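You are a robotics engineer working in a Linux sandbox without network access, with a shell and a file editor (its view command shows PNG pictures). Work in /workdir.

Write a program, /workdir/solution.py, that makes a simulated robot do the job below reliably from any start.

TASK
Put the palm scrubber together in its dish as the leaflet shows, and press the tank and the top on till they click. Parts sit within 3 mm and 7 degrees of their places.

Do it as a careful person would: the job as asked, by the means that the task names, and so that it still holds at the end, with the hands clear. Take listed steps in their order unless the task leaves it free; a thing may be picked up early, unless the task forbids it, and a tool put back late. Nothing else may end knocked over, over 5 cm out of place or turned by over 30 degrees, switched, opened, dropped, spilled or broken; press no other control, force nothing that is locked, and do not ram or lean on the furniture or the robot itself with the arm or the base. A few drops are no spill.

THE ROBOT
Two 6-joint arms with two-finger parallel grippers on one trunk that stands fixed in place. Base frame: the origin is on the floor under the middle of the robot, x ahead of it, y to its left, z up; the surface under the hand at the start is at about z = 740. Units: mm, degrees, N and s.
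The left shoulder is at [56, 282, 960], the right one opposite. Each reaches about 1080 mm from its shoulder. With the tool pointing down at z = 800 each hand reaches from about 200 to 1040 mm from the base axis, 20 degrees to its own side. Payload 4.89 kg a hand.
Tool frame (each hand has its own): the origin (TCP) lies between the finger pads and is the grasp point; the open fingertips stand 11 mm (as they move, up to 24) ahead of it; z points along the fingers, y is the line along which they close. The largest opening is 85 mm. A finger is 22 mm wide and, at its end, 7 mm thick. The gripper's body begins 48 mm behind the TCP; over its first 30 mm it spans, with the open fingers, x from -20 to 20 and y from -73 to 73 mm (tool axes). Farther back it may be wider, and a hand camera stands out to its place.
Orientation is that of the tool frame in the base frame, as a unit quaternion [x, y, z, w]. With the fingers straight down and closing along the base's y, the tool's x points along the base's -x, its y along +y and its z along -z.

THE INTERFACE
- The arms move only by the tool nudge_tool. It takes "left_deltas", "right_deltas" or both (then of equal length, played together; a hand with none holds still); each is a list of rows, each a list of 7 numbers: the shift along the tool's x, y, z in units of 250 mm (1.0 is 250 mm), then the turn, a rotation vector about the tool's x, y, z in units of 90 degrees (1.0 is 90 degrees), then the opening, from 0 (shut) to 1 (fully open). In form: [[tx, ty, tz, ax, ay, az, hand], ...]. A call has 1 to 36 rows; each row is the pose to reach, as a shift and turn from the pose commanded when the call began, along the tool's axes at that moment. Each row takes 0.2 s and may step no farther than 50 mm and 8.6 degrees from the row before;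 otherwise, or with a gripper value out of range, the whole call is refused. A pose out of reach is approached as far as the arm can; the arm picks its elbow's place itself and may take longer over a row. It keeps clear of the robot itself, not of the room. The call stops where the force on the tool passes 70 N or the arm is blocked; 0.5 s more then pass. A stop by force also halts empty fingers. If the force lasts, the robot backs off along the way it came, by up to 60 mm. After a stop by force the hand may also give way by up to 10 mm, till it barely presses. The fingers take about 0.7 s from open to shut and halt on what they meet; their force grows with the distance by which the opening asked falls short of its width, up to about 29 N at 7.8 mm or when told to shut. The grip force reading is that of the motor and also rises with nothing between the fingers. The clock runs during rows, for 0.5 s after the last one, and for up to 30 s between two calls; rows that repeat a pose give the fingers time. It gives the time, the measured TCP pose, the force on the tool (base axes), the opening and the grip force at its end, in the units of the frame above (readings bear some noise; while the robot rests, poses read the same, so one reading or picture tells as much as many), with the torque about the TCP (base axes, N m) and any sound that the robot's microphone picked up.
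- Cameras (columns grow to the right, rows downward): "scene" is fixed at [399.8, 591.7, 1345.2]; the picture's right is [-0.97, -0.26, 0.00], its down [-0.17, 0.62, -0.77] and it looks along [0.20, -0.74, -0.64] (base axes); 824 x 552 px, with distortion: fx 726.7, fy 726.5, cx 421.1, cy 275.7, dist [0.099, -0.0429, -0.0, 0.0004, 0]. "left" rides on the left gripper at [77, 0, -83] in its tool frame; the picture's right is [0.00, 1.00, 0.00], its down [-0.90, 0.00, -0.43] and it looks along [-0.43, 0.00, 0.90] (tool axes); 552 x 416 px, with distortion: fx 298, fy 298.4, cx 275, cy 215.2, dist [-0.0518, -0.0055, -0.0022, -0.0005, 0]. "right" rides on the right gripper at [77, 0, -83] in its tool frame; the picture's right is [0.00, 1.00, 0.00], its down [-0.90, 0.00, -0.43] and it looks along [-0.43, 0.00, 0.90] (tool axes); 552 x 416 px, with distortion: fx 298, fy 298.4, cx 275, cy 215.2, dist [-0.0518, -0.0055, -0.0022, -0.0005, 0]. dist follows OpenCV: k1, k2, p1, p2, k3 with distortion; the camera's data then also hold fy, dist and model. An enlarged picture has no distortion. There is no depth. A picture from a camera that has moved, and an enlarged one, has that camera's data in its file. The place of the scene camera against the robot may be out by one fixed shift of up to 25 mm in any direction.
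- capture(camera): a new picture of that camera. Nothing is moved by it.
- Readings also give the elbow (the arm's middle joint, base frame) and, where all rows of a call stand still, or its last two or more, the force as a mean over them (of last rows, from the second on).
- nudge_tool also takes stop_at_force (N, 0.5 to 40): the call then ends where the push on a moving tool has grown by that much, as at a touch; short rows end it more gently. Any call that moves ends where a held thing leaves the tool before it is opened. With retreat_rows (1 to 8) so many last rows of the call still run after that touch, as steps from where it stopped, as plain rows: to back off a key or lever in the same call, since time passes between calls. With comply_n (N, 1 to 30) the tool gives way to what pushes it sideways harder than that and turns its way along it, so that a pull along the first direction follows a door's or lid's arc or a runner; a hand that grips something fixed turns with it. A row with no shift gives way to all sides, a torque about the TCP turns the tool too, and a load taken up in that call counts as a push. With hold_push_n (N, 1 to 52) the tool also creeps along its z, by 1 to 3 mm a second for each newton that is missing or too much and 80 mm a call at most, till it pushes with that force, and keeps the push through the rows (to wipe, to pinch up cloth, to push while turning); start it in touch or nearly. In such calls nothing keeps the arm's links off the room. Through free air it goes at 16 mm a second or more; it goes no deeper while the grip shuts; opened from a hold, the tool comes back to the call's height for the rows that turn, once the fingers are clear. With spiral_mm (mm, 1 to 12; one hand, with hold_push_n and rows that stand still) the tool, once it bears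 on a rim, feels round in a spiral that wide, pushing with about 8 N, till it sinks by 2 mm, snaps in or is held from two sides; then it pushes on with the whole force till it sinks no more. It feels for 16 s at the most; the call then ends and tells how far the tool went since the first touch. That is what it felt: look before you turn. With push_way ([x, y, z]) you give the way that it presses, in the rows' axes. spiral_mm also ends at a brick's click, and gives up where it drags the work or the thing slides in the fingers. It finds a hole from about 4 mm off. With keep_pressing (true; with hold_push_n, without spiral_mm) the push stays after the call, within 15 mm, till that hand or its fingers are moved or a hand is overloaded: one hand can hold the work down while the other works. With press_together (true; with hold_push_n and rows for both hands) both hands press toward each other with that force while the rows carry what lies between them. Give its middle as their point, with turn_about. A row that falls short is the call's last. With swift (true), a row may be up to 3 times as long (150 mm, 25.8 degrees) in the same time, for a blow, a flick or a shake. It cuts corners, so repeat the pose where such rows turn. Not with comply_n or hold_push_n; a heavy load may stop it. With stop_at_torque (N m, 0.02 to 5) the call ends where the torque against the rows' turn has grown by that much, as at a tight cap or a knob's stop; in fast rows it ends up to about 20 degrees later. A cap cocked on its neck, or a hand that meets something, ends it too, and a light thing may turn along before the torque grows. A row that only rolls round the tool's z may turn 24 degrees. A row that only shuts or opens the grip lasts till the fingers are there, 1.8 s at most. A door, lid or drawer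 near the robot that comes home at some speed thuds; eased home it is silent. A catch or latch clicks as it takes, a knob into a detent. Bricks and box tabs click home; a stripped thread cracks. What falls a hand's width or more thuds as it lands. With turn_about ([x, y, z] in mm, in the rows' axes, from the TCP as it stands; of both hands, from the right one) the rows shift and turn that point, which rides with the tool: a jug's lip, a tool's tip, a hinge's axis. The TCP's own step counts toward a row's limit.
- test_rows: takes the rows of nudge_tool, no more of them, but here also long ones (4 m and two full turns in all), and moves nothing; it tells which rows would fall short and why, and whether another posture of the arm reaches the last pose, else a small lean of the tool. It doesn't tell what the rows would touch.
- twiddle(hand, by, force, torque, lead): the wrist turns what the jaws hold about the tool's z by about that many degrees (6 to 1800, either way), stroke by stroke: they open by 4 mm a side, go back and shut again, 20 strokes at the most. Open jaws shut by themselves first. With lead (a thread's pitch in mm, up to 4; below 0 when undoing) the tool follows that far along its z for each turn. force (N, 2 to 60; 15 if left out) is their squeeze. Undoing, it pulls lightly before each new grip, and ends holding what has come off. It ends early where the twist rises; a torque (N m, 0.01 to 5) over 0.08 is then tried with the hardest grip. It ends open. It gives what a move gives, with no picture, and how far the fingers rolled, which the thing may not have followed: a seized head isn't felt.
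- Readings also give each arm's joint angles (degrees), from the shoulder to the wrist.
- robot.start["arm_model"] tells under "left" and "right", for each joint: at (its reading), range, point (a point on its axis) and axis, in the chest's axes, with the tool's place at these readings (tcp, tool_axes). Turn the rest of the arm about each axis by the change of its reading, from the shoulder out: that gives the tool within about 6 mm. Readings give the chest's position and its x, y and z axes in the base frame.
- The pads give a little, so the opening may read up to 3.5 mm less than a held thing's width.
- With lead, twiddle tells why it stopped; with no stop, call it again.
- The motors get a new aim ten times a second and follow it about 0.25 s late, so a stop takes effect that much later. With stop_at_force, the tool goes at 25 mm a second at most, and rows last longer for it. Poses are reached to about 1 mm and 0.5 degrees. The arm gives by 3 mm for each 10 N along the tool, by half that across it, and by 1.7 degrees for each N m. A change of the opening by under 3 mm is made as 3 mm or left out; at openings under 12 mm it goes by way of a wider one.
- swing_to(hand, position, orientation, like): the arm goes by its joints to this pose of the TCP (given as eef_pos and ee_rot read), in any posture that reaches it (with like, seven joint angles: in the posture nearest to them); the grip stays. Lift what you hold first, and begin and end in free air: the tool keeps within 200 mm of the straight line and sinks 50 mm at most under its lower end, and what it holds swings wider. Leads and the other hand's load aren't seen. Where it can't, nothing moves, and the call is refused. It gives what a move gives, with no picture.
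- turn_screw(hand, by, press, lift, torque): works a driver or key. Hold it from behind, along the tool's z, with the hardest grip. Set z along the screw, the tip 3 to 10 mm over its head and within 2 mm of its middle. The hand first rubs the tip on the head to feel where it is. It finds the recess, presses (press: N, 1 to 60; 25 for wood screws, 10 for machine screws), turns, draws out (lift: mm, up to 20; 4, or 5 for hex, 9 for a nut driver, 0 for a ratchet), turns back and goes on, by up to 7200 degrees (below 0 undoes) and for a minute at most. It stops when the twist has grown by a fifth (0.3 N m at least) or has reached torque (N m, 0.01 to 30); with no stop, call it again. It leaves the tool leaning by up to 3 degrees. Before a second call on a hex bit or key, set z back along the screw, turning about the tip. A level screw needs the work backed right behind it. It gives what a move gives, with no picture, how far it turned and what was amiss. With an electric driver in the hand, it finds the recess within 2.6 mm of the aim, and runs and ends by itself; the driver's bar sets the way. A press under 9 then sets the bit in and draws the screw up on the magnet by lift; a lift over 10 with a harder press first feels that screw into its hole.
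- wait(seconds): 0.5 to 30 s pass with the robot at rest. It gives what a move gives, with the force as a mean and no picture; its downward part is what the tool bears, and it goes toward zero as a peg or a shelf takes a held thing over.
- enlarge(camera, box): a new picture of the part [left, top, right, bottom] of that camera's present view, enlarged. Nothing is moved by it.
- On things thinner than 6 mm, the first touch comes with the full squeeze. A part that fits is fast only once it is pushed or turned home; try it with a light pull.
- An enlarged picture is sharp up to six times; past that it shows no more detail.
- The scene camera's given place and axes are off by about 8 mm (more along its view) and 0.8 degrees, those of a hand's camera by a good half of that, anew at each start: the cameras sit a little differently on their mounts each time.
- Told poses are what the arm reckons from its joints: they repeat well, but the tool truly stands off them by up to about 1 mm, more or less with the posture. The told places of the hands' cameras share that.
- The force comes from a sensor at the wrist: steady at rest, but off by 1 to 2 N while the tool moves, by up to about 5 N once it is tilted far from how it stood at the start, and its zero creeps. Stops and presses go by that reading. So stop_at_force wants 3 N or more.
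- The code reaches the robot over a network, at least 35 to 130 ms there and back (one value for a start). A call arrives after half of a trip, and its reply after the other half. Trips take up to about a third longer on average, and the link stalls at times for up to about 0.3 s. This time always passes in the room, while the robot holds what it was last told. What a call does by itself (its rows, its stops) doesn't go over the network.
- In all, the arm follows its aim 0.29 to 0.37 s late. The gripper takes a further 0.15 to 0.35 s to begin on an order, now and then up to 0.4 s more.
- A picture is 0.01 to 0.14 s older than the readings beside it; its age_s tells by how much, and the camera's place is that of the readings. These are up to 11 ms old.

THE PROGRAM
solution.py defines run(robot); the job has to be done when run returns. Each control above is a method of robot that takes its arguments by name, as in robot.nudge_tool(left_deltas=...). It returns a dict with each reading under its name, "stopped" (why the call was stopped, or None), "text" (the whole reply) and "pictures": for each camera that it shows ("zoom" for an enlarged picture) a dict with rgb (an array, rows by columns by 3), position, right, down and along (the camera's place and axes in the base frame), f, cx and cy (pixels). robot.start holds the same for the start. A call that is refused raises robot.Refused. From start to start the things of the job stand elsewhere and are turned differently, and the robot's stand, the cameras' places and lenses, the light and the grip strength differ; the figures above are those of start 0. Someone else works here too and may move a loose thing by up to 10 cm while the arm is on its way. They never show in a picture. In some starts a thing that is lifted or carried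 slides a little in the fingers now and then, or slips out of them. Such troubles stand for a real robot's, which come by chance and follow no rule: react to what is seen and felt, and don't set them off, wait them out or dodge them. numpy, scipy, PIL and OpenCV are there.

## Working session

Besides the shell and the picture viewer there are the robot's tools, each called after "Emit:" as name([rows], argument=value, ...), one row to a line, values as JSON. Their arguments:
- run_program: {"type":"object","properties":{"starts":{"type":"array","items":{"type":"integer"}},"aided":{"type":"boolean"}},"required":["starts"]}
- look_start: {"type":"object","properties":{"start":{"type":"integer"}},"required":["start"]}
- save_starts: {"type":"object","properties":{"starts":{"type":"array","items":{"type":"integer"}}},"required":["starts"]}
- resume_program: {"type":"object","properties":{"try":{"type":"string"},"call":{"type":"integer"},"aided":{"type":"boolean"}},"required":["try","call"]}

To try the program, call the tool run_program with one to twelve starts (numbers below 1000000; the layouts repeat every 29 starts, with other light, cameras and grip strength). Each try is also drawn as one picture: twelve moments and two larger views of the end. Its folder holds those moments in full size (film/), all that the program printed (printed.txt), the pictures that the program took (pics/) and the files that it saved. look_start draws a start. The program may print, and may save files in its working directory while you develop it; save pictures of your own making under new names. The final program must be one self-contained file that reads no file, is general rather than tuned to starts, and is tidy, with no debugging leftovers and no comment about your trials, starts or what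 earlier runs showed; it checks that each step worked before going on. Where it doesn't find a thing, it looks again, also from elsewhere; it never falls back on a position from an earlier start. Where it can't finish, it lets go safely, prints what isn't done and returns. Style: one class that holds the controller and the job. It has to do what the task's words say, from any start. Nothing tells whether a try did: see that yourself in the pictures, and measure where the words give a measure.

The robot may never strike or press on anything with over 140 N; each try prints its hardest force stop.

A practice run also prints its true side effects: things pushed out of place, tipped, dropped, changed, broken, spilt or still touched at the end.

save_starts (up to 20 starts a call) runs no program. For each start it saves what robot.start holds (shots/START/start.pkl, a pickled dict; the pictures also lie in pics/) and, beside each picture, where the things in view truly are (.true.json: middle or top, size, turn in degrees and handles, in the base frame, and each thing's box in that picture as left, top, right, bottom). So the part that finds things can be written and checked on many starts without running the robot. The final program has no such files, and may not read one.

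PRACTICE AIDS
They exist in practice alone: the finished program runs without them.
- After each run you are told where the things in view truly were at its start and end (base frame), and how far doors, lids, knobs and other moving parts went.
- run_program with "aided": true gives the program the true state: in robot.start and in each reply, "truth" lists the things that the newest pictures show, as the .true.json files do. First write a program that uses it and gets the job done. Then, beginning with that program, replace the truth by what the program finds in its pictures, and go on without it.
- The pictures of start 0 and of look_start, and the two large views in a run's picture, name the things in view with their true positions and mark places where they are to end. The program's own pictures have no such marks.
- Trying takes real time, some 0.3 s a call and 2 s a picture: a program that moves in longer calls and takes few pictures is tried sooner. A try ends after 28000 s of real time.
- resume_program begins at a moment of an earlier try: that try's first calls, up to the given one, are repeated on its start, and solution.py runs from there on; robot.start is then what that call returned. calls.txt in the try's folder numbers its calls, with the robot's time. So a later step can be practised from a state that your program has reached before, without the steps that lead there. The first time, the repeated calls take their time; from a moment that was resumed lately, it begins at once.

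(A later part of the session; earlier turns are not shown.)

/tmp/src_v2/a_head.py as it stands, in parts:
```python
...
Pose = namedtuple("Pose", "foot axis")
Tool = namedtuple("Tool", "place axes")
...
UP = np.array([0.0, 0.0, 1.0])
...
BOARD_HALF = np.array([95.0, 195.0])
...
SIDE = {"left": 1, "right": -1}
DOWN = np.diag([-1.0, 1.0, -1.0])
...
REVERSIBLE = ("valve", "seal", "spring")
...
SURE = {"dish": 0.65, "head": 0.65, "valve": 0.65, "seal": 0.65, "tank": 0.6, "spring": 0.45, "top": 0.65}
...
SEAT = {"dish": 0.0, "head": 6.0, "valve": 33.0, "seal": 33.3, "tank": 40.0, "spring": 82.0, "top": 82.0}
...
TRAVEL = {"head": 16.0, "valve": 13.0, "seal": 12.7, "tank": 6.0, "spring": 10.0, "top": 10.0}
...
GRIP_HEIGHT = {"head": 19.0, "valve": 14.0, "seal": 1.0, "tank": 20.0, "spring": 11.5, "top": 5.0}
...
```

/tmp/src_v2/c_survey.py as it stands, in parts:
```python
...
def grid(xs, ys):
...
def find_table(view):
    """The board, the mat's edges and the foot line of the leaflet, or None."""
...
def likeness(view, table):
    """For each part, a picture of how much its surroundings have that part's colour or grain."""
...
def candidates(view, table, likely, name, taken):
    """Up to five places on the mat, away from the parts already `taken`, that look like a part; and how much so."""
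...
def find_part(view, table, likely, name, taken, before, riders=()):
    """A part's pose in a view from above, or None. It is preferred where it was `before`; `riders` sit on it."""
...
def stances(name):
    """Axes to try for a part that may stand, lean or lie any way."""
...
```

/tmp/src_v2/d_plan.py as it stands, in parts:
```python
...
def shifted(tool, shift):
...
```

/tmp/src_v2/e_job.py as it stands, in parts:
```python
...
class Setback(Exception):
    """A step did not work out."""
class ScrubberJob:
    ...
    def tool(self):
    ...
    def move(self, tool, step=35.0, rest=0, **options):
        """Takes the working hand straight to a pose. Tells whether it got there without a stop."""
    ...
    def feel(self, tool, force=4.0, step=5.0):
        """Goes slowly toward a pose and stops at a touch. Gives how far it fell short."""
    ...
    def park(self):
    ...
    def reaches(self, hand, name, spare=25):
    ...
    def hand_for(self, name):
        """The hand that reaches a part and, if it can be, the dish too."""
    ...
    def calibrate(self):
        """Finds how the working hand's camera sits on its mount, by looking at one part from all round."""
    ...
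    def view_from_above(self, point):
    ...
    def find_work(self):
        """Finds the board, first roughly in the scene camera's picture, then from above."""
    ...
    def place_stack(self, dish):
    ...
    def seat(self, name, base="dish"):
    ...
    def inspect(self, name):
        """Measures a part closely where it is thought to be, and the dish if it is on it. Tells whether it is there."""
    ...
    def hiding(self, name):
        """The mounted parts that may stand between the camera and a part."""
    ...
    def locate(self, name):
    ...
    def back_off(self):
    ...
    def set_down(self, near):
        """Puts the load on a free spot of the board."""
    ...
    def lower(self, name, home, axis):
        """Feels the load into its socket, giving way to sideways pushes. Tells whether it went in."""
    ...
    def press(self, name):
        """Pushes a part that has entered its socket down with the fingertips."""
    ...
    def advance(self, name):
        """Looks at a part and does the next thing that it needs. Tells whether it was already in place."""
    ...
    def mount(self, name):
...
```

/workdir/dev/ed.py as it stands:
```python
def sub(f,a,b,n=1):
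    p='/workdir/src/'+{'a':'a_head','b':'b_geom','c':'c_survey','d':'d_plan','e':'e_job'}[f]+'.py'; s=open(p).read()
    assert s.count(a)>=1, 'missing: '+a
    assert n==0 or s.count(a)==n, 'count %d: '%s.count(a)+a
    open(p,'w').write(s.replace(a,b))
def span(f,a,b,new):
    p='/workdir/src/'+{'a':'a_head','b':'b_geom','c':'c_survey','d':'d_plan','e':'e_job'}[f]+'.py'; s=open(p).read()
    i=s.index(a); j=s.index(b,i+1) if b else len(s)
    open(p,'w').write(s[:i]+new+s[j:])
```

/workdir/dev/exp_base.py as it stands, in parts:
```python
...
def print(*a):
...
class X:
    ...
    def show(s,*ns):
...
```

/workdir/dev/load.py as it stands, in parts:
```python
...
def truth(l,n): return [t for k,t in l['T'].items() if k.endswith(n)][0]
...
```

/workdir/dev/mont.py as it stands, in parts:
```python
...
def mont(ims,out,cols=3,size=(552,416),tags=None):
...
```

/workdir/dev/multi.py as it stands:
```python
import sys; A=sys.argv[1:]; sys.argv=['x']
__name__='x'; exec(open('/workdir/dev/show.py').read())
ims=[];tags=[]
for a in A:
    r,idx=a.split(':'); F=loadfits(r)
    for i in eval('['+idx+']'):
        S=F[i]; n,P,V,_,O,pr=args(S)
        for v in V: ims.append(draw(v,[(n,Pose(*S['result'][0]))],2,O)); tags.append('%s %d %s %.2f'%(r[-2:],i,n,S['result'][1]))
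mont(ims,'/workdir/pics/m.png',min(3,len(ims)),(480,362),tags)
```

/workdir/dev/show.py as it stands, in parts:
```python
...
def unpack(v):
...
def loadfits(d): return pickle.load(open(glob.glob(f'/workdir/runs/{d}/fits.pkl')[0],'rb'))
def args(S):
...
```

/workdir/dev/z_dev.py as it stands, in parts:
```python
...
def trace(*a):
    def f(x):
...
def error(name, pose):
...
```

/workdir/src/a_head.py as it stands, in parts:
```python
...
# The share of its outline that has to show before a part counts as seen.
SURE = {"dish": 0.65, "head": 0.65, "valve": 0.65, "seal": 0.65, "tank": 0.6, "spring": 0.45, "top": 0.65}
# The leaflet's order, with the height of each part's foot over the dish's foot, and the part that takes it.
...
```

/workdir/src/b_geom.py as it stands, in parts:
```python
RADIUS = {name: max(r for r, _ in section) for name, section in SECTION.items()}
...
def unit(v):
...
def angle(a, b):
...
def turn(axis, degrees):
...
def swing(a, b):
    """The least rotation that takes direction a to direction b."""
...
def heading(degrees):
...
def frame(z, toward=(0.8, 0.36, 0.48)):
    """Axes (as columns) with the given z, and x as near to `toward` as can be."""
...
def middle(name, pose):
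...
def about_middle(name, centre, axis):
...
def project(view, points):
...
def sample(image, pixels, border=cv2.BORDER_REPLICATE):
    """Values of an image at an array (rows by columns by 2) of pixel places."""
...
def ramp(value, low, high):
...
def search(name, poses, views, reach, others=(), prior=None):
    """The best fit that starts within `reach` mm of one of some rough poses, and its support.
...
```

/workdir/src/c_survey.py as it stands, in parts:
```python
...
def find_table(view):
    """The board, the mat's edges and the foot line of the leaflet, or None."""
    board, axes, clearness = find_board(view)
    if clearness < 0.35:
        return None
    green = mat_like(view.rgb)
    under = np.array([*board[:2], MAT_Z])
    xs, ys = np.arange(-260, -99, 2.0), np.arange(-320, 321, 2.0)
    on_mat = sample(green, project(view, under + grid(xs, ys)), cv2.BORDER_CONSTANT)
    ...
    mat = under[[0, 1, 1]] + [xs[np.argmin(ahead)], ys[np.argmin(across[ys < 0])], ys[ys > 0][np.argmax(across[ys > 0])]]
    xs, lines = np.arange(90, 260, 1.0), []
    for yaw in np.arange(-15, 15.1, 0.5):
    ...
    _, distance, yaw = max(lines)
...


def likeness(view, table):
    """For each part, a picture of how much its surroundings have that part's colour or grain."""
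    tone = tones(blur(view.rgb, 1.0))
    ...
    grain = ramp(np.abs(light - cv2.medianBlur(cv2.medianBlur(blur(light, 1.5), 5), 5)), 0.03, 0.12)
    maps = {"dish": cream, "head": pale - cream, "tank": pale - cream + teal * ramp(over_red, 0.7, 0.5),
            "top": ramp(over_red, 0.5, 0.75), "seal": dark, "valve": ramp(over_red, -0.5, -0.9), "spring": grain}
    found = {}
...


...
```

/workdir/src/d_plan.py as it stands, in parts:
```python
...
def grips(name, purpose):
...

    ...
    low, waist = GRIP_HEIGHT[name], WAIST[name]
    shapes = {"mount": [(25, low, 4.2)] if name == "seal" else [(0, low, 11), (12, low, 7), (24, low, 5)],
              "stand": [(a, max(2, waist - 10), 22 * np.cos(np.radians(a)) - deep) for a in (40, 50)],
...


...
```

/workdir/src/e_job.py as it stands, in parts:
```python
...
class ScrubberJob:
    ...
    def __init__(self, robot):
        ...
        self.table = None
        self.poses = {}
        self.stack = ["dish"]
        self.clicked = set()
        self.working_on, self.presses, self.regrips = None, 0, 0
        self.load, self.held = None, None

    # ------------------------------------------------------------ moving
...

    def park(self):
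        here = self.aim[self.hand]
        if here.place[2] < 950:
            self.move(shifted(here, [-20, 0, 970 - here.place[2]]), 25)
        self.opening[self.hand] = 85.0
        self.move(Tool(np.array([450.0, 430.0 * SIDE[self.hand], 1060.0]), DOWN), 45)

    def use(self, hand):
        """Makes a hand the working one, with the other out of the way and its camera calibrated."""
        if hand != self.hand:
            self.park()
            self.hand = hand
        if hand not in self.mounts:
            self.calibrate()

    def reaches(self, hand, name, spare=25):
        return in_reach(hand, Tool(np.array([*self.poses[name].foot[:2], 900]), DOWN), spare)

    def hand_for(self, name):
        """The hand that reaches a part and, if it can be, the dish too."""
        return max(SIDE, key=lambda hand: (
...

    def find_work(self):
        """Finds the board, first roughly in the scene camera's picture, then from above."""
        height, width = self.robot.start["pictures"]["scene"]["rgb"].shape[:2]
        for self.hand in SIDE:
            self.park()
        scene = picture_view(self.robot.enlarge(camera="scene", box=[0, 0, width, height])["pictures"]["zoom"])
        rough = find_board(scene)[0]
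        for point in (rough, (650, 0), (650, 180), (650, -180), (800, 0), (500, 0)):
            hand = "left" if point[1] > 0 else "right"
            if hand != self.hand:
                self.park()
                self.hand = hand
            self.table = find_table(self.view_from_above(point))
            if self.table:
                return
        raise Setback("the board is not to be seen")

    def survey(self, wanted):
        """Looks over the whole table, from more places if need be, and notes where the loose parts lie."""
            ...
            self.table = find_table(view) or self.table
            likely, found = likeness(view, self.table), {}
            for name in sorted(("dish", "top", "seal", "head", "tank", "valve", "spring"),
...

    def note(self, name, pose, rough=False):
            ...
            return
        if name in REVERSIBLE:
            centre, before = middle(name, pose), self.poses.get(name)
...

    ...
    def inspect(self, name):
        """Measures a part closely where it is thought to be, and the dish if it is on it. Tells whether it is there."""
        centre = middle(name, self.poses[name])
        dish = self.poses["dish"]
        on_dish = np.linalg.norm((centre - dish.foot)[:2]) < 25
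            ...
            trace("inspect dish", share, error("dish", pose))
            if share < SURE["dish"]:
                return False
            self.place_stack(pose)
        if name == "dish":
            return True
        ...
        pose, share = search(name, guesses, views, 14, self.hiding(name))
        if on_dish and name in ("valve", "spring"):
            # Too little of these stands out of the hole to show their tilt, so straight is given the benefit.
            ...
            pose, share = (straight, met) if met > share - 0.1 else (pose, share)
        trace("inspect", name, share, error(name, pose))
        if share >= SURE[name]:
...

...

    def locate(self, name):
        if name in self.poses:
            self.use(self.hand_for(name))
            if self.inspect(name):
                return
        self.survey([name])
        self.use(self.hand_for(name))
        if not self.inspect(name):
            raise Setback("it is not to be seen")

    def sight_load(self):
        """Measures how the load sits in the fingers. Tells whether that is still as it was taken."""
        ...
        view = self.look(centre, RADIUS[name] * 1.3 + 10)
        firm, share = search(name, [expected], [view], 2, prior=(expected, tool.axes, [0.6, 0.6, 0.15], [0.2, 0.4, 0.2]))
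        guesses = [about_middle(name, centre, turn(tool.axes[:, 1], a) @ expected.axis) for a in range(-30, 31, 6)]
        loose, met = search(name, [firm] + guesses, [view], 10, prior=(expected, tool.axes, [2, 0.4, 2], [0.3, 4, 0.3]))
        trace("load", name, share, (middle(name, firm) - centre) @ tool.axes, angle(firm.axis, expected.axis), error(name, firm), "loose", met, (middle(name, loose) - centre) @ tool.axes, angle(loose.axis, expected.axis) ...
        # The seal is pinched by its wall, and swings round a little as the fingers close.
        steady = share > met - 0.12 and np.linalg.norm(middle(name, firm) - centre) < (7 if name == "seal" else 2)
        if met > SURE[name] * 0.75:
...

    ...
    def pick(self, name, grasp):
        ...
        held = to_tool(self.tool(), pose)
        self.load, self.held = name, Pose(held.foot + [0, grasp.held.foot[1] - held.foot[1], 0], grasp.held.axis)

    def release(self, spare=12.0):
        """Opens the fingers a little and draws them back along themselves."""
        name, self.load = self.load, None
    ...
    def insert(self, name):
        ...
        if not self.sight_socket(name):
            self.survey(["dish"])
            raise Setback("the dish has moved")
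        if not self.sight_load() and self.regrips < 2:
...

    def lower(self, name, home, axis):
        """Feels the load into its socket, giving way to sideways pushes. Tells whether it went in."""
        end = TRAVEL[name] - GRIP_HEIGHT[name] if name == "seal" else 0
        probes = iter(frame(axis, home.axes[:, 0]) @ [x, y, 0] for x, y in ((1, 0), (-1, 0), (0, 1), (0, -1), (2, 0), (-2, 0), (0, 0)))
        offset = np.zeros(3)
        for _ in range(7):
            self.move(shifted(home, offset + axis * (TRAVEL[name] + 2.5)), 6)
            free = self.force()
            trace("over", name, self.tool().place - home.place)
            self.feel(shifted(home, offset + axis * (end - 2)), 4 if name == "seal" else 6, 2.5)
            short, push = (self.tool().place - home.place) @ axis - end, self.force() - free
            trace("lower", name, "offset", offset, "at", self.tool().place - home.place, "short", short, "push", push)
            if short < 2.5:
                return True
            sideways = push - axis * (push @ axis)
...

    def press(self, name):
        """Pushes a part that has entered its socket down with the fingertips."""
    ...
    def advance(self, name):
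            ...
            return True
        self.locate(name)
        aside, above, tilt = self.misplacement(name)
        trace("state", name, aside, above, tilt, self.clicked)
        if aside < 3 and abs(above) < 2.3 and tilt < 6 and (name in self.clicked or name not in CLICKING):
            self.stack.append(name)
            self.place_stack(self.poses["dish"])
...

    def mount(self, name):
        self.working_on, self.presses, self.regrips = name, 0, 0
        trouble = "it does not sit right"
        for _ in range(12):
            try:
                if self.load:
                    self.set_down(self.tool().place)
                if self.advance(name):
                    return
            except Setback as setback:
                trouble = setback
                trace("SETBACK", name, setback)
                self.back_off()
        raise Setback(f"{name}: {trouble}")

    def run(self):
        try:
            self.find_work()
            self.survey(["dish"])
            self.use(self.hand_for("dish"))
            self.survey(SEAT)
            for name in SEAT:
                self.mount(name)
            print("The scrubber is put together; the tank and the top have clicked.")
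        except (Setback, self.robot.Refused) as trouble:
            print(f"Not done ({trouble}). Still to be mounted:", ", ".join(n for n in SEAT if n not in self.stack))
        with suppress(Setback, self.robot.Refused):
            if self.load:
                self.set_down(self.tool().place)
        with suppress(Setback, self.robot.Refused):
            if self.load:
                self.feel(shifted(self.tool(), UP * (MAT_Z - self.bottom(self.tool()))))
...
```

View /workdir/pics/m.png

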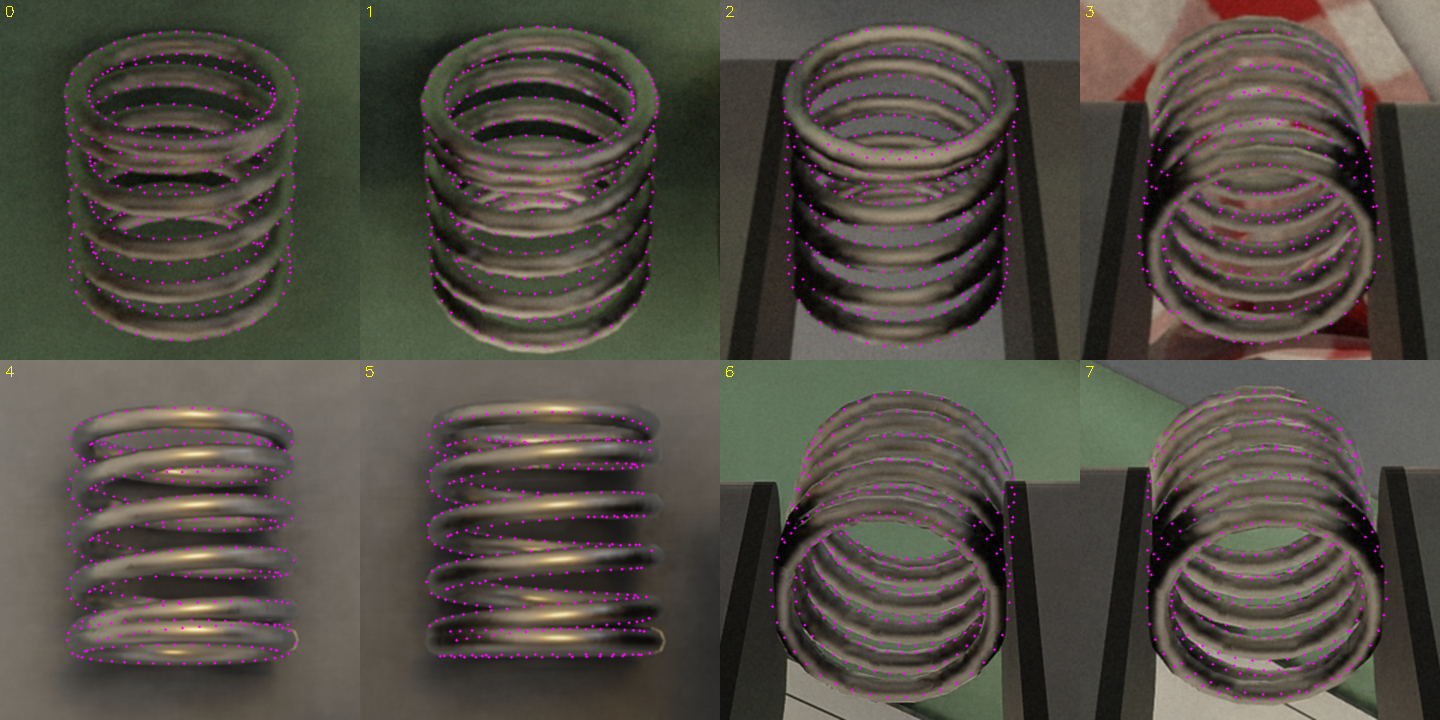

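```bash
cd /workdir && nproc && cat > dev/t14.py <<'EOF'
import sys; A=sys.argv[1:]; sys.argv=['x']
__name__='x'; exec(open('/workdir/dev/show.py').read()); __name__='__main__'
from multiprocessing import Pool
cv2.setNumThreads(1)
def one(r):
    out=[]
    F=loadfits(r)
    for i,S in enumerate(F):
        if S['name']!='spring' or len(S['views'])!=2 or S['prior']: continue
        a=list(args(S)); c=middle('spring',a[1][0]); t0=time.time()
        a[1]=[about_middle('spring',c,UP)]+[about_middle('spring',c,ax) for ax in stances('spring')]
        p,s=search(*a); t=truth(S,'spring'); o=Pose(*S['result'][0])
        yaw=(np.degrees(np.arctan2(p.axis[1],p.axis[0]))-t['yaw']+45)%90-45
        out.append('%s %d tilt %d | was %.2f %s %.0f | now %.2f %s %.0f yaw %.0f %.1fs'%(r[-7:],i,t['tilt'],S['result'][1],(o.foot+9.7*o.axis-t['centre']).round(1),angle(o.axis,UP),s,(middle('spring',p)-t['centre']).round(1),angle(p.axis,UP),yaw if 45<t['tilt']<135 else 0,time.time()-t0))
    return out
with Pool(8) as P:
    for o in P.map(one,[f.split('/')[-2] for f in sorted(glob.glob('/workdir/runs/%s/fits.pkl'%A[0]))]):
        if o: print('\n'.join(o))
EOF
OMP_NUM_THREADS=1 OPENBLAS_NUM_THREADS=1 python3 dev/t14.py '01[678]*' | sed -E 's/ +/ /g'
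```

```text
2
_start3 93 tilt 0 | was 0.92 [-0.1 0.7 1.4] 1 | now 0.83 [-0.2 0.6 1.4] 1 yaw 0 15.7s
_start3 100 tilt 0 | was 0.78 [-0. 0.5 0.4] 4 | now 0.66 [-0.5 0.3 0.1] 2 yaw 0 15.6s
_start0 112 tilt 90 | was 0.64 [-0.8 -0.2 -1.6] 85 | now 0.70 [ 1.4 -0.2 -1. ] 90 yaw -0 20.5s
_start0 117 tilt 90 | was 0.66 [-0.9 -0.4 -0.6] 90 | now 0.79 [-0.8 -0.4 -1.6] 90 yaw -0 21.4s
_start0 122 tilt 0 | was 0.89 [-0.2 -0.7 -0.1] 0 | now 0.85 [-0.1 -0.7 -0.8] 2 yaw 0 15.3s
_start0 130 tilt 0 | was 0.78 [ 0.2 -0.6 -1.4] 0 | now 0.73 [-0.1 -0.6 -1.2] 0 yaw 0 9.3s
start15 106 tilt 90 | was 0.64 [-1.1 -0.2 1.2] 90 | now 0.68 [ 1.1 -0.1 0.4] 90 yaw 1 21.0s
start15 111 tilt 0 | was 0.87 [-0.7 -0.1 1.3] 0 | now 0.80 [-0.6 -0.1 0.9] 0 yaw 0 16.0s
start15 119 tilt 0 | was 0.81 [-0.5 -0.3 0.8] 1 | now 0.66 [-0.5 -0.2 0.4] 2 yaw 0 15.0s
start16 159 tilt 0 | was 0.92 [1.2 0.1 0.7] 0 | now 0.84 [1.1 0.1 0.6] 1 yaw 0 15.7s
start16 167 tilt 0 | was 0.82 [ 0.9 0.3 -0.3] 1 | now 0.73 [ 0.8 0.2 -0.4] 1 yaw 0 15.2s
_start6 149 tilt 0 | was 0.85 [-0.8 1.3 1.3] 0 | now 0.82 [-0.7 1.1 1.2] 1 yaw 0 15.7s
_start6 157 tilt 0 | was 0.81 [ 0.6 2.4 -0.9] 9 | now 0.71 [-0.5 1.2 -0.1] 2 yaw 0 15.2s
start30 131 tilt 0 | was 0.88 [0.2 2.2 0.7] 1 | now 0.85 [0.1 2.1 0.8] 2 yaw 0 10.4s
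start30 139 tilt 0 | was 0.94 [-0.7 0.5 0.3] 0 | now 0.86 [-0.9 0.4 0.1] 0 yaw 0 10.8s
start30 147 tilt 0 | was 0.78 [-0.6 3.3 -1.1] 13 | now 0.74 [-0.9 0.6 -0.7] 0 yaw 0 15.0s
start31 110 tilt 90 | was 0.47 [ 0.9 -0.5 0.3] 36 | now 0.74 [ 0.4 -0.2 -0.3] 90 yaw -0 21.9s
start31 118 tilt 90 | was 0.64 [-0.4 -0.8 0.3] 90 | now 0.74 [-0.6 -1. 0.4] 90 yaw -0 21.8s
start31 123 tilt 180 | was 0.95 [ 0. -0.6 0.1] 1 | now 0.85 [ 0.2 -0.6 -0.4] 0 yaw 0 10.3s
start31 131 tilt 180 | was 0.74 [ 0.5 -0.8 -1.1] 1 | now 0.65 [ 0.1 -0.9 -0.8] 2 yaw 0 11.1s
start33 146 tilt 90 | was 0.61 [ 1.4 -1.3 0.5] 89 | now 0.59 [ 1.6 -1.7 -1.2] 78 yaw -1 21.9s
start33 151 tilt 90 | was 0.61 [ 1.5 -0.7 0.1] 90 | now 0.69 [ 1.3 -0.8 -0.5] 92 yaw 0 21.3s
start33 156 tilt 0 | was 0.83 [ 1.2 -1.5 0.3] 2 | now 0.78 [ 1. -1.5 0.2] 1 yaw 0 15.2s
start33 164 tilt 0 | was 0.75 [ 1.7 1.3 -1.4] 15 | now 0.63 [ 1. -1.4 -0.5] 2 yaw 0 8.4s
start34 97 tilt 0 | was 0.91 [ 0.6 -0.2 1.1] 1 | now 0.85 [ 0.4 -0.2 1.8] 1 yaw 0 16.4s
start34 105 tilt 0 | was 0.76 [-0.8 -0.6 0.5] 1 | now 0.70 [-0.7 -0.6 0.3] 1 yaw 0 14.1s
start37 180 tilt 0 | was 0.89 [ 1.9 -0. 0.7] 1 | now 0.83 [ 1.7 -0.2 0.5] 2 yaw 0 16.3s
start37 188 tilt 0 | was 0.76 [ 1.3 3.2 -0.4] 13 | now 0.64 [0.6 0.8 0.1] 1 yaw 0 14.2s
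start38 119 tilt 0 | was 0.86 [ 0.5 -0.5 0.9] 1 | now 0.80 [ 0.8 -0.3 0.3] 1 yaw 0 16.3s
start38 127 tilt 0 | was 0.78 [ 0.5 -0.7 0. ] 2 | now 0.72 [ 0.4 -0.6 -0.3] 0 yaw 0 13.9s
start39 107 tilt 90 | was 0.68 [-0.2 -0.8 1.8] 91 | now 0.81 [ 0. -0.8 0.9] 90 yaw 0 20.7s
start39 112 tilt 0 | was 0.91 [ 0.8 -2.1 -0.3] 1 | now 0.84 [ 0.6 -2. -0.1] 1 yaw 0 9.5s
start39 120 tilt 0 | was 0.90 [ 1. -1.2 -0.1] 0 | now 0.84 [ 1. -1. -0.2] 1 yaw 0 3.9s
start39 128 tilt 0 | was 0.79 [ 1.6 -0.2 -0.6] 7 | now 0.74 [ 0.4 -1. -0.4] 1 yaw 0 3.5s
```

```bash
cd /workdir && cat > /tmp/e3.py <<'EOF'
exec(open('dev/ed.py').read())
span('c','''    xs, ys = np.arange(-260, -99, 2.0)''','''    xs, lines =''','''    xs, ys = np.arange(-260, 261, 2.0), np.arange(-320, 321, 2.0)
    on_mat = sample(green, project(view, under + grid(xs, ys)), cv2.BORDER_CONSTANT)
    across, ahead = np.cumsum(on_mat.mean(0) - 0.1), np.cumsum(on_mat.mean(1) - 0.2)
    mat = under[[0, 1, 1]] + [xs[np.argmin(ahead[xs < -BOARD_HALF[0]])], ys[np.argmin(across[ys < -BOARD_HALF[1]])],
                              ys[ys > BOARD_HALF[1]][np.argmax(across[ys > BOARD_HALF[1]])]]
''')
sub('c','np.arange(90, 260, 1.0), []','np.arange(90, 300, 1.0), []')
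span('e','    def find_work(self):','            likely, found =','''    def find_work(self):
        """Looks down from one place after another till the board shows, and takes the hand on its side."""
        for self.hand in SIDE:
            self.park()
        for point in ((650, 0), (650, -200), (650, 200), (800, 0), (500, 0)):
            self.table = find_table(self.view_from_above(point))
            if self.table:
                self.switch_to("left" if self.table.board[1] > 0 else "right")
                return
        raise Setback("the board is not to be seen")

    def survey(self, wanted):
        """Looks over the whole table, from more places if need be, and notes where the loose parts lie."""
        for x, y in ((0, 0), (-40, 90), (-40, -90), (70, 0)):
            view = self.view_from_above(((self.table.near + self.table.leaflet[0]) / 2 + x, self.table.board[1] + y))
            if x == y == 0:
                self.table = find_table(view) or self.table
''')
span('e','    def park(self):','    def reaches(','''    def park(self):
        """Takes the empty hand up and out to its own side."""
        here = self.aim[self.hand]
        if here.place[2] < 950:
            self.move(shifted(here, [-20, 0, 970 - here.place[2]]), 25)
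        self.opening[self.hand] = 85.0
        self.move(Tool(np.array([420.0, 500.0 * SIDE[self.hand], 970.0]), DOWN), 45)

    def switch_to(self, hand):
        if hand != self.hand:
            self.park()
            self.hand = hand

    def use(self, hand):
        """Makes a hand the working one, with the other out of the way and its camera calibrated."""
        self.switch_to(hand)
        if hand not in self.mounts:
            self.calibrate()

''')
span('e','''        if on_dish and name in ("valve", "spring"):''','''        trace("inspect", name''','''        if name in ("valve", "spring") and (on_dish or abs(pose.axis[2]) < 0.4):
            # In their holes or on their sides these show little of their tilt, so the natural one is tried too.
            natural = self.seat(name) if on_dish else about_middle(name, middle(name, pose), unit(pose.axis * [1, 1, 0]))
            natural, met = search(name, [natural], views, 14, self.hiding(name), (natural, np.eye(3), [9] * 3, [0.02, 0.02, 9]))
            trace("natural", met, error(name, natural), "free", share, error(name, pose))
            pose, share = (natural, met) if met > share - (0.1 if on_dish else 0.02) else (pose, share)
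''')
span('e','''        firm, share = search(name, [expected], [view], 2''','''        guesses = [about_middle(name, centre, turn(tool''','''        # Taking it changes its height little, and the pads centre it; only the seal, pinched by its wall, can swing.
        play = 0.6 if name == "seal" else 0.03
        level = frame(tool.axes @ self.plumb, tool.axes[:, 0])
        firm, share = search(name, [expected], [view], 3, prior=(expected, level, [0.6, play, 0.05], [0.05, 0.2, 0.05]))
''')
sub('e','prior=(expected, tool.axes, [2, 0.4, 2], [0.3, 4, 0.3]))','prior=(expected, tool.axes, [2, play, 2], [0.1, 4, 0.1]))')
sub('e','''        # The seal is pinched by its wall, and swings round a little as the fingers close.
''','')
sub('e','''        self.load, self.held = None, None
''','''        self.load, self.held, self.plumb = None, None, None
''')
sub('e','''grasp.held.axis)

    def release''','''grasp.held.axis)
        self.plumb = UP @ grasp.tool.axes

    def release''')
sub('d','[(25, low, 4.2)]','[(25, low, 2)]')
span('e','    def lower(self','    def press(','''    def lower(self, name, home, axis):
        """Feels the load into its socket, trying all round the expected place. Tells whether it went in."""
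        end = TRAVEL[name] - GRIP_HEIGHT[name] if name == "seal" else 0
        around = [far * heading(a + skew) for far, skew in ((1.4, 0), (2.5, 30)) for a in range(0, 360, 60)]
        for offset in [np.zeros(3), *around]:
            self.move(shifted(home, offset + axis * (TRAVEL[name] + 2.5)), 6)
            self.feel(shifted(home, offset + axis * (end - 2)), 4 if name == "seal" else 6, 2.5)
            trace("lower", name, "offset", offset, "at", self.tool().place - home.place, "short", (self.tool().place - home.place) @ axis - end)
            if (self.tool().place - home.place) @ axis < end + 2.5:
                return True
            self.move(shifted(home, offset + axis * (TRAVEL[name] + 2.5)), 6)
        return False

''')
EOF
python3 /tmp/e3.py; grep -E 'tank|table' runs/018_start37/out.txt | sed -E 's/ +/ /g' | cut -c1-150 | head -50
```

```text
 10 c10 s0 table ([685.3 -32. 753. ] 495.30 -248.00 190.00 [874.12 -23.76 741. ])
 16 c17 s1 table ([685.3 -32. 753. ] 495.30 -248.00 190.00 [874.12 -23.76 741. ])
 16 c17 s18 find tank [786. -41.35 775. ] 0.92 0.84
 16 c17 s19 find tank [ 496.79 -246.44 775. ] 0.29 0.13
 16 c17 s20 find tank [487.34 199.65 775. ] 0.29 0.20
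 16 c17 s21 find tank [ 487.34 -213.36 775. ] 0.24 0.28
 16 c17 s22 find tank [487.34 139.17 775. ] 0.23 0.26
 63 c40 s37 table ([685.3 -33.7 753. ] 495.30 -249.70 190.30 [875.04 -23.76 741. ])
 63 c40 s54 find tank [786.95 -42.18 775. ] 0.92 0.83
 63 c40 s55 find tank [ 496.56 -249.06 775. ] 0.27 0.12
 63 c40 s56 find tank [486.12 191.28 775. ] 0.25 0.27
 63 c40 s57 find tank [854.33 68.86 775. ] 0.24 0.29
 63 c40 s58 find tank [ 486.12 -215.84 775. ] 0.24 0.26
 214 c138 s104 inspect tank 0.88 ERR [1. 0.6 0.5] tilt 20.3/20 at [799.0, -43.0, 774.0]
 214 c138 s104 state tank 157.31 -44.74 20.28 set()
 214 c138 s104 grasp tank mount right ([ 8.31 0. 42.32] [-0.21 0. -0.98]) 63.50 roll 1.32 [-0.15 0.05 -0.99] (24.44 33.55)
 218 c141 s105 still there tank 0.92 [ 0.09 -0.61 0.36]
 220 c143 s106 still there tank 0.90 [-0.38 -0.78 0.54]
 223 c144 s106 grip tank 50.00 [0.05 0.09 0.48] [ 0.2 1. -0.2]
 226 c148 s109 load tank 0.91 [ 0.67 -0.05 -0.07] 0.45 ERR [ 0.6 -0.2 0.6] tilt 0.7/1 at [685.0, -32.0, 869.0] loose 0.91 [ 0.69 -0.05 -0.11] 0.52
 230 c150 s109 over tank [0.13 0.66 8.62]
 232 c151 s109 lower tank offset [0. 0. 0.] at [ 0.23 -0.04 1.32] short 1.32 push [0.3 0.6 1.7]
 245 c166 s112 table ([686.1 -33.7 753. ] 496.10 -249.70 190.30 [875.84 -23.76 741. ])
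 245 c166 s124 find tank [ 486.4 -244.67 775. ] 0.24 0.17
 245 c166 s125 find tank [486.4 199.57 775. ] 0.22 0.26
 245 c166 s126 find tank [854.7 79.02 775. ] 0.22 0.23
 245 c166 s127 find tank [486.4 143.56 775. ] 0.20 0.28
 245 c166 s128 find tank [486.4 117.93 775. ] 0.18 0.26
 257 c173 s129 table ([685.3 -33.7 753. ] 495.30 -249.70 190.30 [867.27 -30.52 741. ])
 257 c173 s141 find tank [ 501. -229.52 775. ] 0.23 0.19
 257 c173 s142 find tank [744.06 175.89 775. ] 0.15 0.39
 257 c173 s143 find tank [718.42 174.94 775. ] 0.15 0.35
 257 c173 s144 find tank [ 496.25 -118.44 775. ] 0.14 0.22
 257 c173 s145 find tank [ 491.51 -205.79 775. ] 0.14 0.27
 270 c180 s146 table ([685.3 -34.5 753. ] 495.30 -250.50 189.50 [867.29 -32.91 741. ])
 270 c180 s158 find tank [656.21 199.32 775. ] 0.50 0.23
 270 c180 s159 find tank [526.38 198.38 775. ] 0.48 0.40
 270 c180 s160 find tank [605.04 199.32 775. ] 0.41 0.30
 270 c180 s161 find tank [579.45 194.58 775. ] 0.39 0.30
 270 c180 s162 find tank [ 503.64 -260.3 775. ] 0.34 0.40
 281 c187 s163 table ([686.1 -33.7 753. ] 548.10 -249.70 190.30 [873.84 -23.86 741. ])
 281 c187 s174 find tank [ 855.99 -246.4 775. ] 0.32 0.26
 281 c187 s175 find tank [ 562.56 -235.98 775. ] 0.12 0.34
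 281 c187 s176 find tank [ 772.69 -121.45 775. ] 0.10 0.29
 281 c187 s176 SETBACK tank not to be seen: tank
 295 c192 s179 inspect tank 0.84 ERR [ 1.1 -0.2 0.2] tilt 0.2/0 at [644.0, -43.0, 819.0]
 295 c192 s179 state tank 1.37 0.08 0.15 {'tank'}
 301 c196 s180 state spring 203.51 -81.16 1.04 {'tank'}
 315 c205 s183 socket tank 0.88 [0.72 1.35 0.19] 0.06 ERR [ 1. -0. 0.3] tilt 0.1/0 at [644.0, -43.0, 819.0]
 327 c215 s189 state spring 0.98 0.10 0.00 {'tank'}
```

```bash
cd /workdir && grep -E 'inspect dish' runs/01[78]*/out.txt | awk '{print $1,$7}' | sed 's/runs.//;s/.out.txt://' | awk '{a[$1]=a[$1]" "$2} END{for(k in a) print k,a[k]}'; ./lg 018_start37 ' c15[0-9] '; python3 dev/multi.py 018_start37:110,111
```

```text
018_start39  0.91 0.71 0.78 0.86 0.84 0.83 0.76
017_start0  0.92 0.93 0.87 0.85 0.88 0.78 0.87 0.94
018_start30  0.93 0.92 0.94 0.91 0.88 0.89 0.87
018_start31  0.90 0.81 0.83 0.81 0.78 0.67 0.74
018_start33  0.94 0.90 0.90 0.87 0.90 0.87 0.74 0.76
017_start6  0.91 0.90 0.90 0.83 0.89 0.89 0.90 0.91
018_start34  0.92 0.86 0.92 0.90 0.86 0.87 0.75
017_start15  0.82 0.94 0.85 0.90 0.85 0.89 0.83
017_start16  0.93 0.89 0.90 0.88 0.91 0.90 0.89
018_start37  0.90 0.79 0.87 0.83 0.60 0.77 0.84 0.71
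018_start38  0.91 0.88 0.87 0.90 0.74 0.75 0.80
 232 c151 s109 lower tank offset [0. 0. 0.] at [ 0.23 -0.04 1.32] short 1.32 push [0.3 0.6 1.7]
 234 c152 s109 > ['heard: snap']
 242 c159 s111 inspect dish 0.60 ERR [1.3 0.7 0.7] tilt 0.0/0 at [643, -45, 764]
```

View /workdir/pics/m.png

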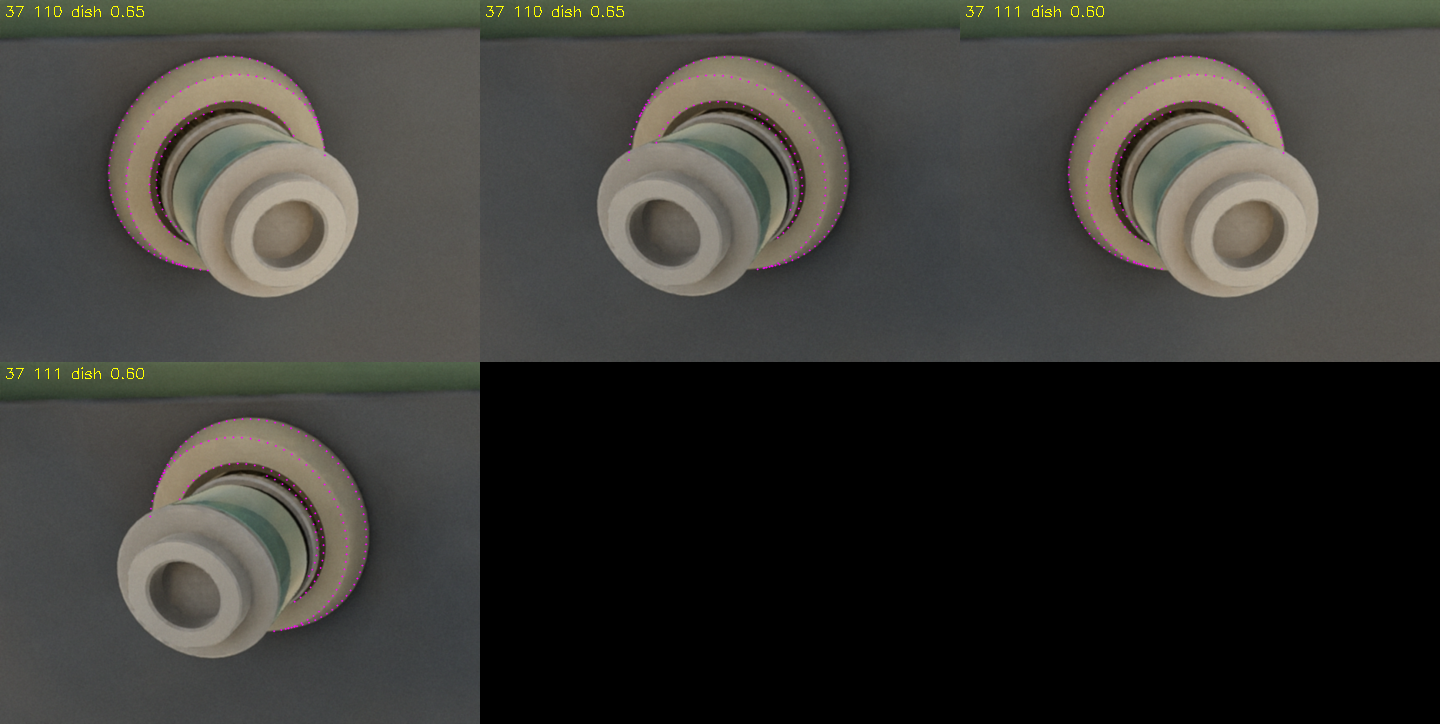

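```bash
cd /workdir && cat > /tmp/e4.py <<'EOF'
exec(open('dev/ed.py').read())
span('e','    def survey(self, wanted):','        if name in REVERSIBLE:','''    def surveys(self, sought=None):
        """Looks over the table from one place after another and notes where the parts seem to lie. Yields their names.

        The part that is sought comes last, so that none of the others is taken for it.
        """
        for x, y in ((0, 0), (-40, 90), (-40, -90), (70, 0)):
            view = self.view_from_above(((self.table.near + self.table.leaflet[0]) / 2 + x, self.table.board[1] + y))
            if x == y == 0:
                self.table = find_table(view) or self.table
            likely, found = likeness(view, self.table), {}
            for name in sorted(likely, key=lambda n: n == sought != "dish"):
                if name in self.stack[1:] or name == self.load:
                    continue
                riders = self.stack[1:] if name == "dish" else ()
                pose = find_part(view, self.table, likely[name], name, found, self.poses.get(name), riders)
                if pose:
                    self.note(name, pose)
                    found.update({n: self.poses[n] for n in (name, *riders)})
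            yield set(found)

    def survey(self, wanted):
        """Looks over the table till the wanted parts have shown. Tells whether they all have."""
        missing = set(wanted)
        for found in self.surveys():
            missing -= found
            if not missing:
                break
        return not missing

    def note(self, name, pose):
        """Notes a part's pose. If its ends look alike, the top is the end that was up before it toppled."""
        if name == "dish":
            if not self.dish_measured or np.linalg.norm((pose.foot - self.poses["dish"].foot)[:2]) > 6:
                self.place_stack(pose)
                self.dish_measured = False
            return
''')
sub('c','''    maps = {"dish": cream, "head": pale - cream, "tank": pale - cream + teal * ramp(over_red, 0.7, 0.5),
            "top": ramp(over_red, 0.5, 0.75), "seal": dark, "valve": ramp(over_red, -0.5, -0.9), "spring": grain}''','''    maps = {"dish": cream, "top": ramp(over_red, 0.5, 0.75), "seal": dark, "head": pale - cream,
            "tank": pale - cream + teal * ramp(over_red, 0.7, 0.5), "valve": ramp(over_red, -0.5, -0.9), "spring": grain}''')
sub('c','''For each part, a picture of how much''','''For each part, the plainest first, a picture of how much''')
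sub('e','''            if share < SURE["dish"]:
                return False
            self.place_stack(pose)
''','''            if share < SURE["dish"] * (0.75 if above else 1):
                return False
            self.place_stack(pose)
            self.dish_measured = True
''')
sub('e','''        self.poses = {}
''','''        self.poses, self.dish_measured = {}, False
''')
sub('e','''Tells whether it is there."""
        centre =''','''Tells whether it is there."""
        self.use(self.hand_for(name))
        centre =''')
span('e','    def locate(self, name):','    def sight_load','''    def locate(self, name):
        """Measures a part where it was last; failing that, wherever it shows from above, or on the dish."""
        if name in self.poses and self.inspect(name):
            return
        if any(name in found and self.inspect(name) for found in self.surveys(name)):
            return
        self.poses[name] = self.seat(name)
        if not self.inspect(name):
            raise Setback("it is not to be seen")

''')
sub('e','''            self.survey(["dish"])
            raise Setback("the dish has moved")''','''            self.dish_measured = False
            self.survey(["dish"])
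            raise Setback("the dish has moved")''')
sub('e','''        self.locate(name)
        aside, above''','''        self.locate(name)
        if not self.dish_measured:
            self.locate("dish")
            return False
        aside, above''')
span('e','    def mount(self, name):','        with suppress','''    def mount(self, name):
        """Works at a part till it is seen in its place, beginning afresh after each setback."""
        self.working_on, self.presses, self.regrips = name, 0, 0
        trouble = None
        for _ in range(12):
            try:
                if trouble:
                    self.back_off()
                if self.load:
                    self.set_down(self.tool().place)
                if self.advance(name):
                    return
                trouble = None
            except (Setback, self.robot.Refused) as setback:
                trouble = setback
                trace("SETBACK", name, setback)
        raise Setback(f"{name}: {trouble or 'it does not sit right'}")

    def run(self):
        try:
            self.find_work()
            if not self.survey(["dish"]):
                raise Setback("the dish is not to be seen")
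            self.use(self.hand_for("dish"))
            self.survey(SEAT)
            for name in SEAT:
                self.mount(name)
            print("The scrubber is put together; the tank and the top have clicked.")
        except (Setback, self.robot.Refused) as trouble:
            print(f"Not done ({trouble}). Still to be mounted:", ", ".join(n for n in SEAT if n not in self.stack))
''')
sub('a','"spring": 0.45, "top": 0.65}','"spring": 0.55, "top": 0.65}')
EOF
python3 /tmp/e4.py; cat > dev/t15.py <<'EOF'
import sys; A=sys.argv[1:]; sys.argv=['x']
__name__='x'; exec(open('/workdir/dev/show.py').read()); __name__='__main__'
from multiprocessing import Pool
cv2.setNumThreads(1)
LOG=[]
def trace(*a): LOG.append(a)
def one(r):
    F=[S for S in loadfits(r) if S['name']=='table']; S=F[min(int(A[1]),len(F)-1)]
    v=unpack(S['views'][0]); t=find_table(v); L=likeness(v,t); found={}; out='%s %s '%(r[-7:],np.round([t.near,t.right,t.left,t.leaflet[0]]))
    for n in L:
        LOG.clear(); p=find_part(v,t,L[n],n,found,None); c=truth(S,n)['centre']
        if p: found[n]=p
        good=[l for l in LOG if np.linalg.norm(l[2]-c)<RADIUS[n]+8]; bad=[l for l in LOG if np.linalg.norm(l[2]-c)>=RADIUS[n]+8]
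        out+='| %s %s %d/%d %d/%d '%(n[:3],'%.0f'%np.linalg.norm(middle(n,p)-c) if p else 'NONE',*[100*max([l[k] for l in g]+[0]) for g in (good,bad) for k in (3,4)])
    return out
with Pool(2) as P:
    for o in P.map(one,[f.split('/')[-2] for f in sorted(glob.glob('/workdir/runs/%s/fits.pkl'%A[0]))]): print(o)
EOF
export OMP_NUM_THREADS=1 OPENBLAS_NUM_THREADS=1; python3 dev/t15.py '01[678]*' 2 | sed -E 's/ +/ /g'
```

```text
_start3 [ 502. -100. 340. 861.] | dis 2 58/93 15/44 | top 2 97/88 0/0 | sea 1 48/92 0/0 | hea 1 87/94 78/59 | tan 2 89/79 63/27 | val 4 87/98 0/0 | spr 8 40/74 16/37 
_start0 [ 444. -203. 239. 803.] | dis 2 86/94 12/18 | top 2 97/91 0/0 | sea 2 51/96 11/61 | hea 1 89/89 83/64 | tan 2 87/79 68/52 | val 3 88/96 49/44 | spr 5 61/48 23/19 
start15 [ 444. -150. 290. 822.] | dis 2 82/91 13/14 | top 1 94/94 0/0 | sea 1 51/100 0/0 | hea 2 85/73 69/49 | tan 2 95/82 50/27 | val 4 86/96 49/47 | spr 8 59/47 16/20 
start16 [ 444. -202. 240. 831.] | dis 2 88/92 13/17 | top 0 97/91 0/0 | sea 1 53/99 12/63 | hea 1 89/89 36/31 | tan 2 96/85 56/31 | val 14 88/98 49/48 | spr 8 43/74 29/42 
_start6 [ 394. -201. 239. 734.] | dis 1 90/93 8/26 | top 1 96/91 0/0 | sea 1 50/99 15/62 | hea 1 87/89 62/61 | tan 2 77/77 50/45 | val 4 91/95 49/49 | spr 6 41/62 21/30 
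start30 [ 492. -148. 290. 858.] | dis 3 69/96 13/41 | top 2 96/92 0/0 | sea 3 49/98 0/0 | hea 2 85/89 73/62 | tan 2 77/79 61/28 | val 2 88/100 0/0 | spr 7 63/67 32/40 
start31 [ 442. -105. 333. 804.] | dis 7 55/93 14/21 | top 7 96/89 0/0 | sea 8 47/99 0/0 | hea 6 91/88 81/61 | tan 7 82/86 58/32 | val 8 87/98 0/0 | spr 9 62/48 26/10 
start33 [ 444. -202. 238. 812.] | dis 2 63/92 9/35 | top 2 96/93 0/0 | sea 2 50/98 7/62 | hea 1 85/92 76/63 | tan 2 77/78 50/25 | val 4 86/99 49/44 | spr 1 65/49 26/39 
start34 [ 392. -102. 338. 744.] | dis 2 90/88 8/15 | top 2 95/86 0/0 | sea 1 49/99 0/0 | hea 1 89/89 77/61 | tan 3 81/75 51/28 | val 8 85/99 49/48 | spr 13 39/69 17/41 
start36 [ 494. -300. 140. 822.] | dis 2 83/91 19/17 | top 3 97/86 0/0 | sea 1 49/99 11/61 | hea 1 82/77 64/49 | tan 2 91/80 50/37 | val 5 88/99 49/43 | spr NONE 0/0 43/16 
start37 [ 495. -250. 190. 875.] | dis 2 88/87 29/13 | top 3 97/83 0/0 | sea 2 46/98 7/61 | hea 3 90/86 65/49 | tan 2 92/83 26/28 | val 6 87/100 49/45 | spr 9 39/57 18/36 
start38 [ 395. -152. 290. 764.] | dis 3 64/94 12/19 | top 2 97/91 0/0 | sea 3 54/98 11/61 | hea 1 86/90 70/63 | tan 2 70/72 67/32 | val NONE 0/0 49/43 | spr 5 39/85 25/40 
start39 [ 446. -203. 241. 787.] | dis 3 55/94 6/8 | top 2 96/82 0/0 | sea 3 49/97 15/62 | hea 2 88/93 82/61 | tan 2 86/74 55/29 | val 5 89/100 49/45 | spr 3 61/55 21/32 
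```

```bash
cd /workdir && python3 - <<'EOF'
import sys; sys.argv=['x']
__name__='x'; exec(open('/workdir/dev/show.py').read())
ims=[]
for r,n in (('018_start36','spring'),('018_start38','valve')):
    S=[S for S in loadfits(r) if S['name']=='table'][2]
    v=unpack(S['views'][0]); t=find_table(v); L=likeness(v,t); c=np.array(truth(S,n)['centre'],float); q=project(v,c).astype(int); print(c,q,L[n][q[1],q[0]])
    print(list(candidates(v,t,L[n],n,{})))
    ims+=[np.clip(v.rgb,0,255).astype(np.uint8),np.dstack([L[n]*255]*3).astype(np.uint8)]
mont(ims,'/workdir/pics/m.png',2,(600,370),['']*4)
EOF
```

```text
[ 673. -162.  763.] [515 557] 0.34860566
[(array([810.76,  54.17, 759.  ]), np.float64(0.439914345741272)), (array([810.76,  43.49, 759.  ]), np.float64(0.4351649582386017)), (array([810.76,  32.81, 759.  ]), np.float64(0.42604485154151917)), (array([810.76,   9.5 , 759.  ]), np.float64(0.4253765046596527)), (array([810.76,  -1.18, 759.  ]), np.float64(0.42520150542259216))]
[498. 150. 764.] [840 242] 0.78139627
[(array([622.94, 299.75, 759.5 ]), np.float64(0.49404168128967285))]
```

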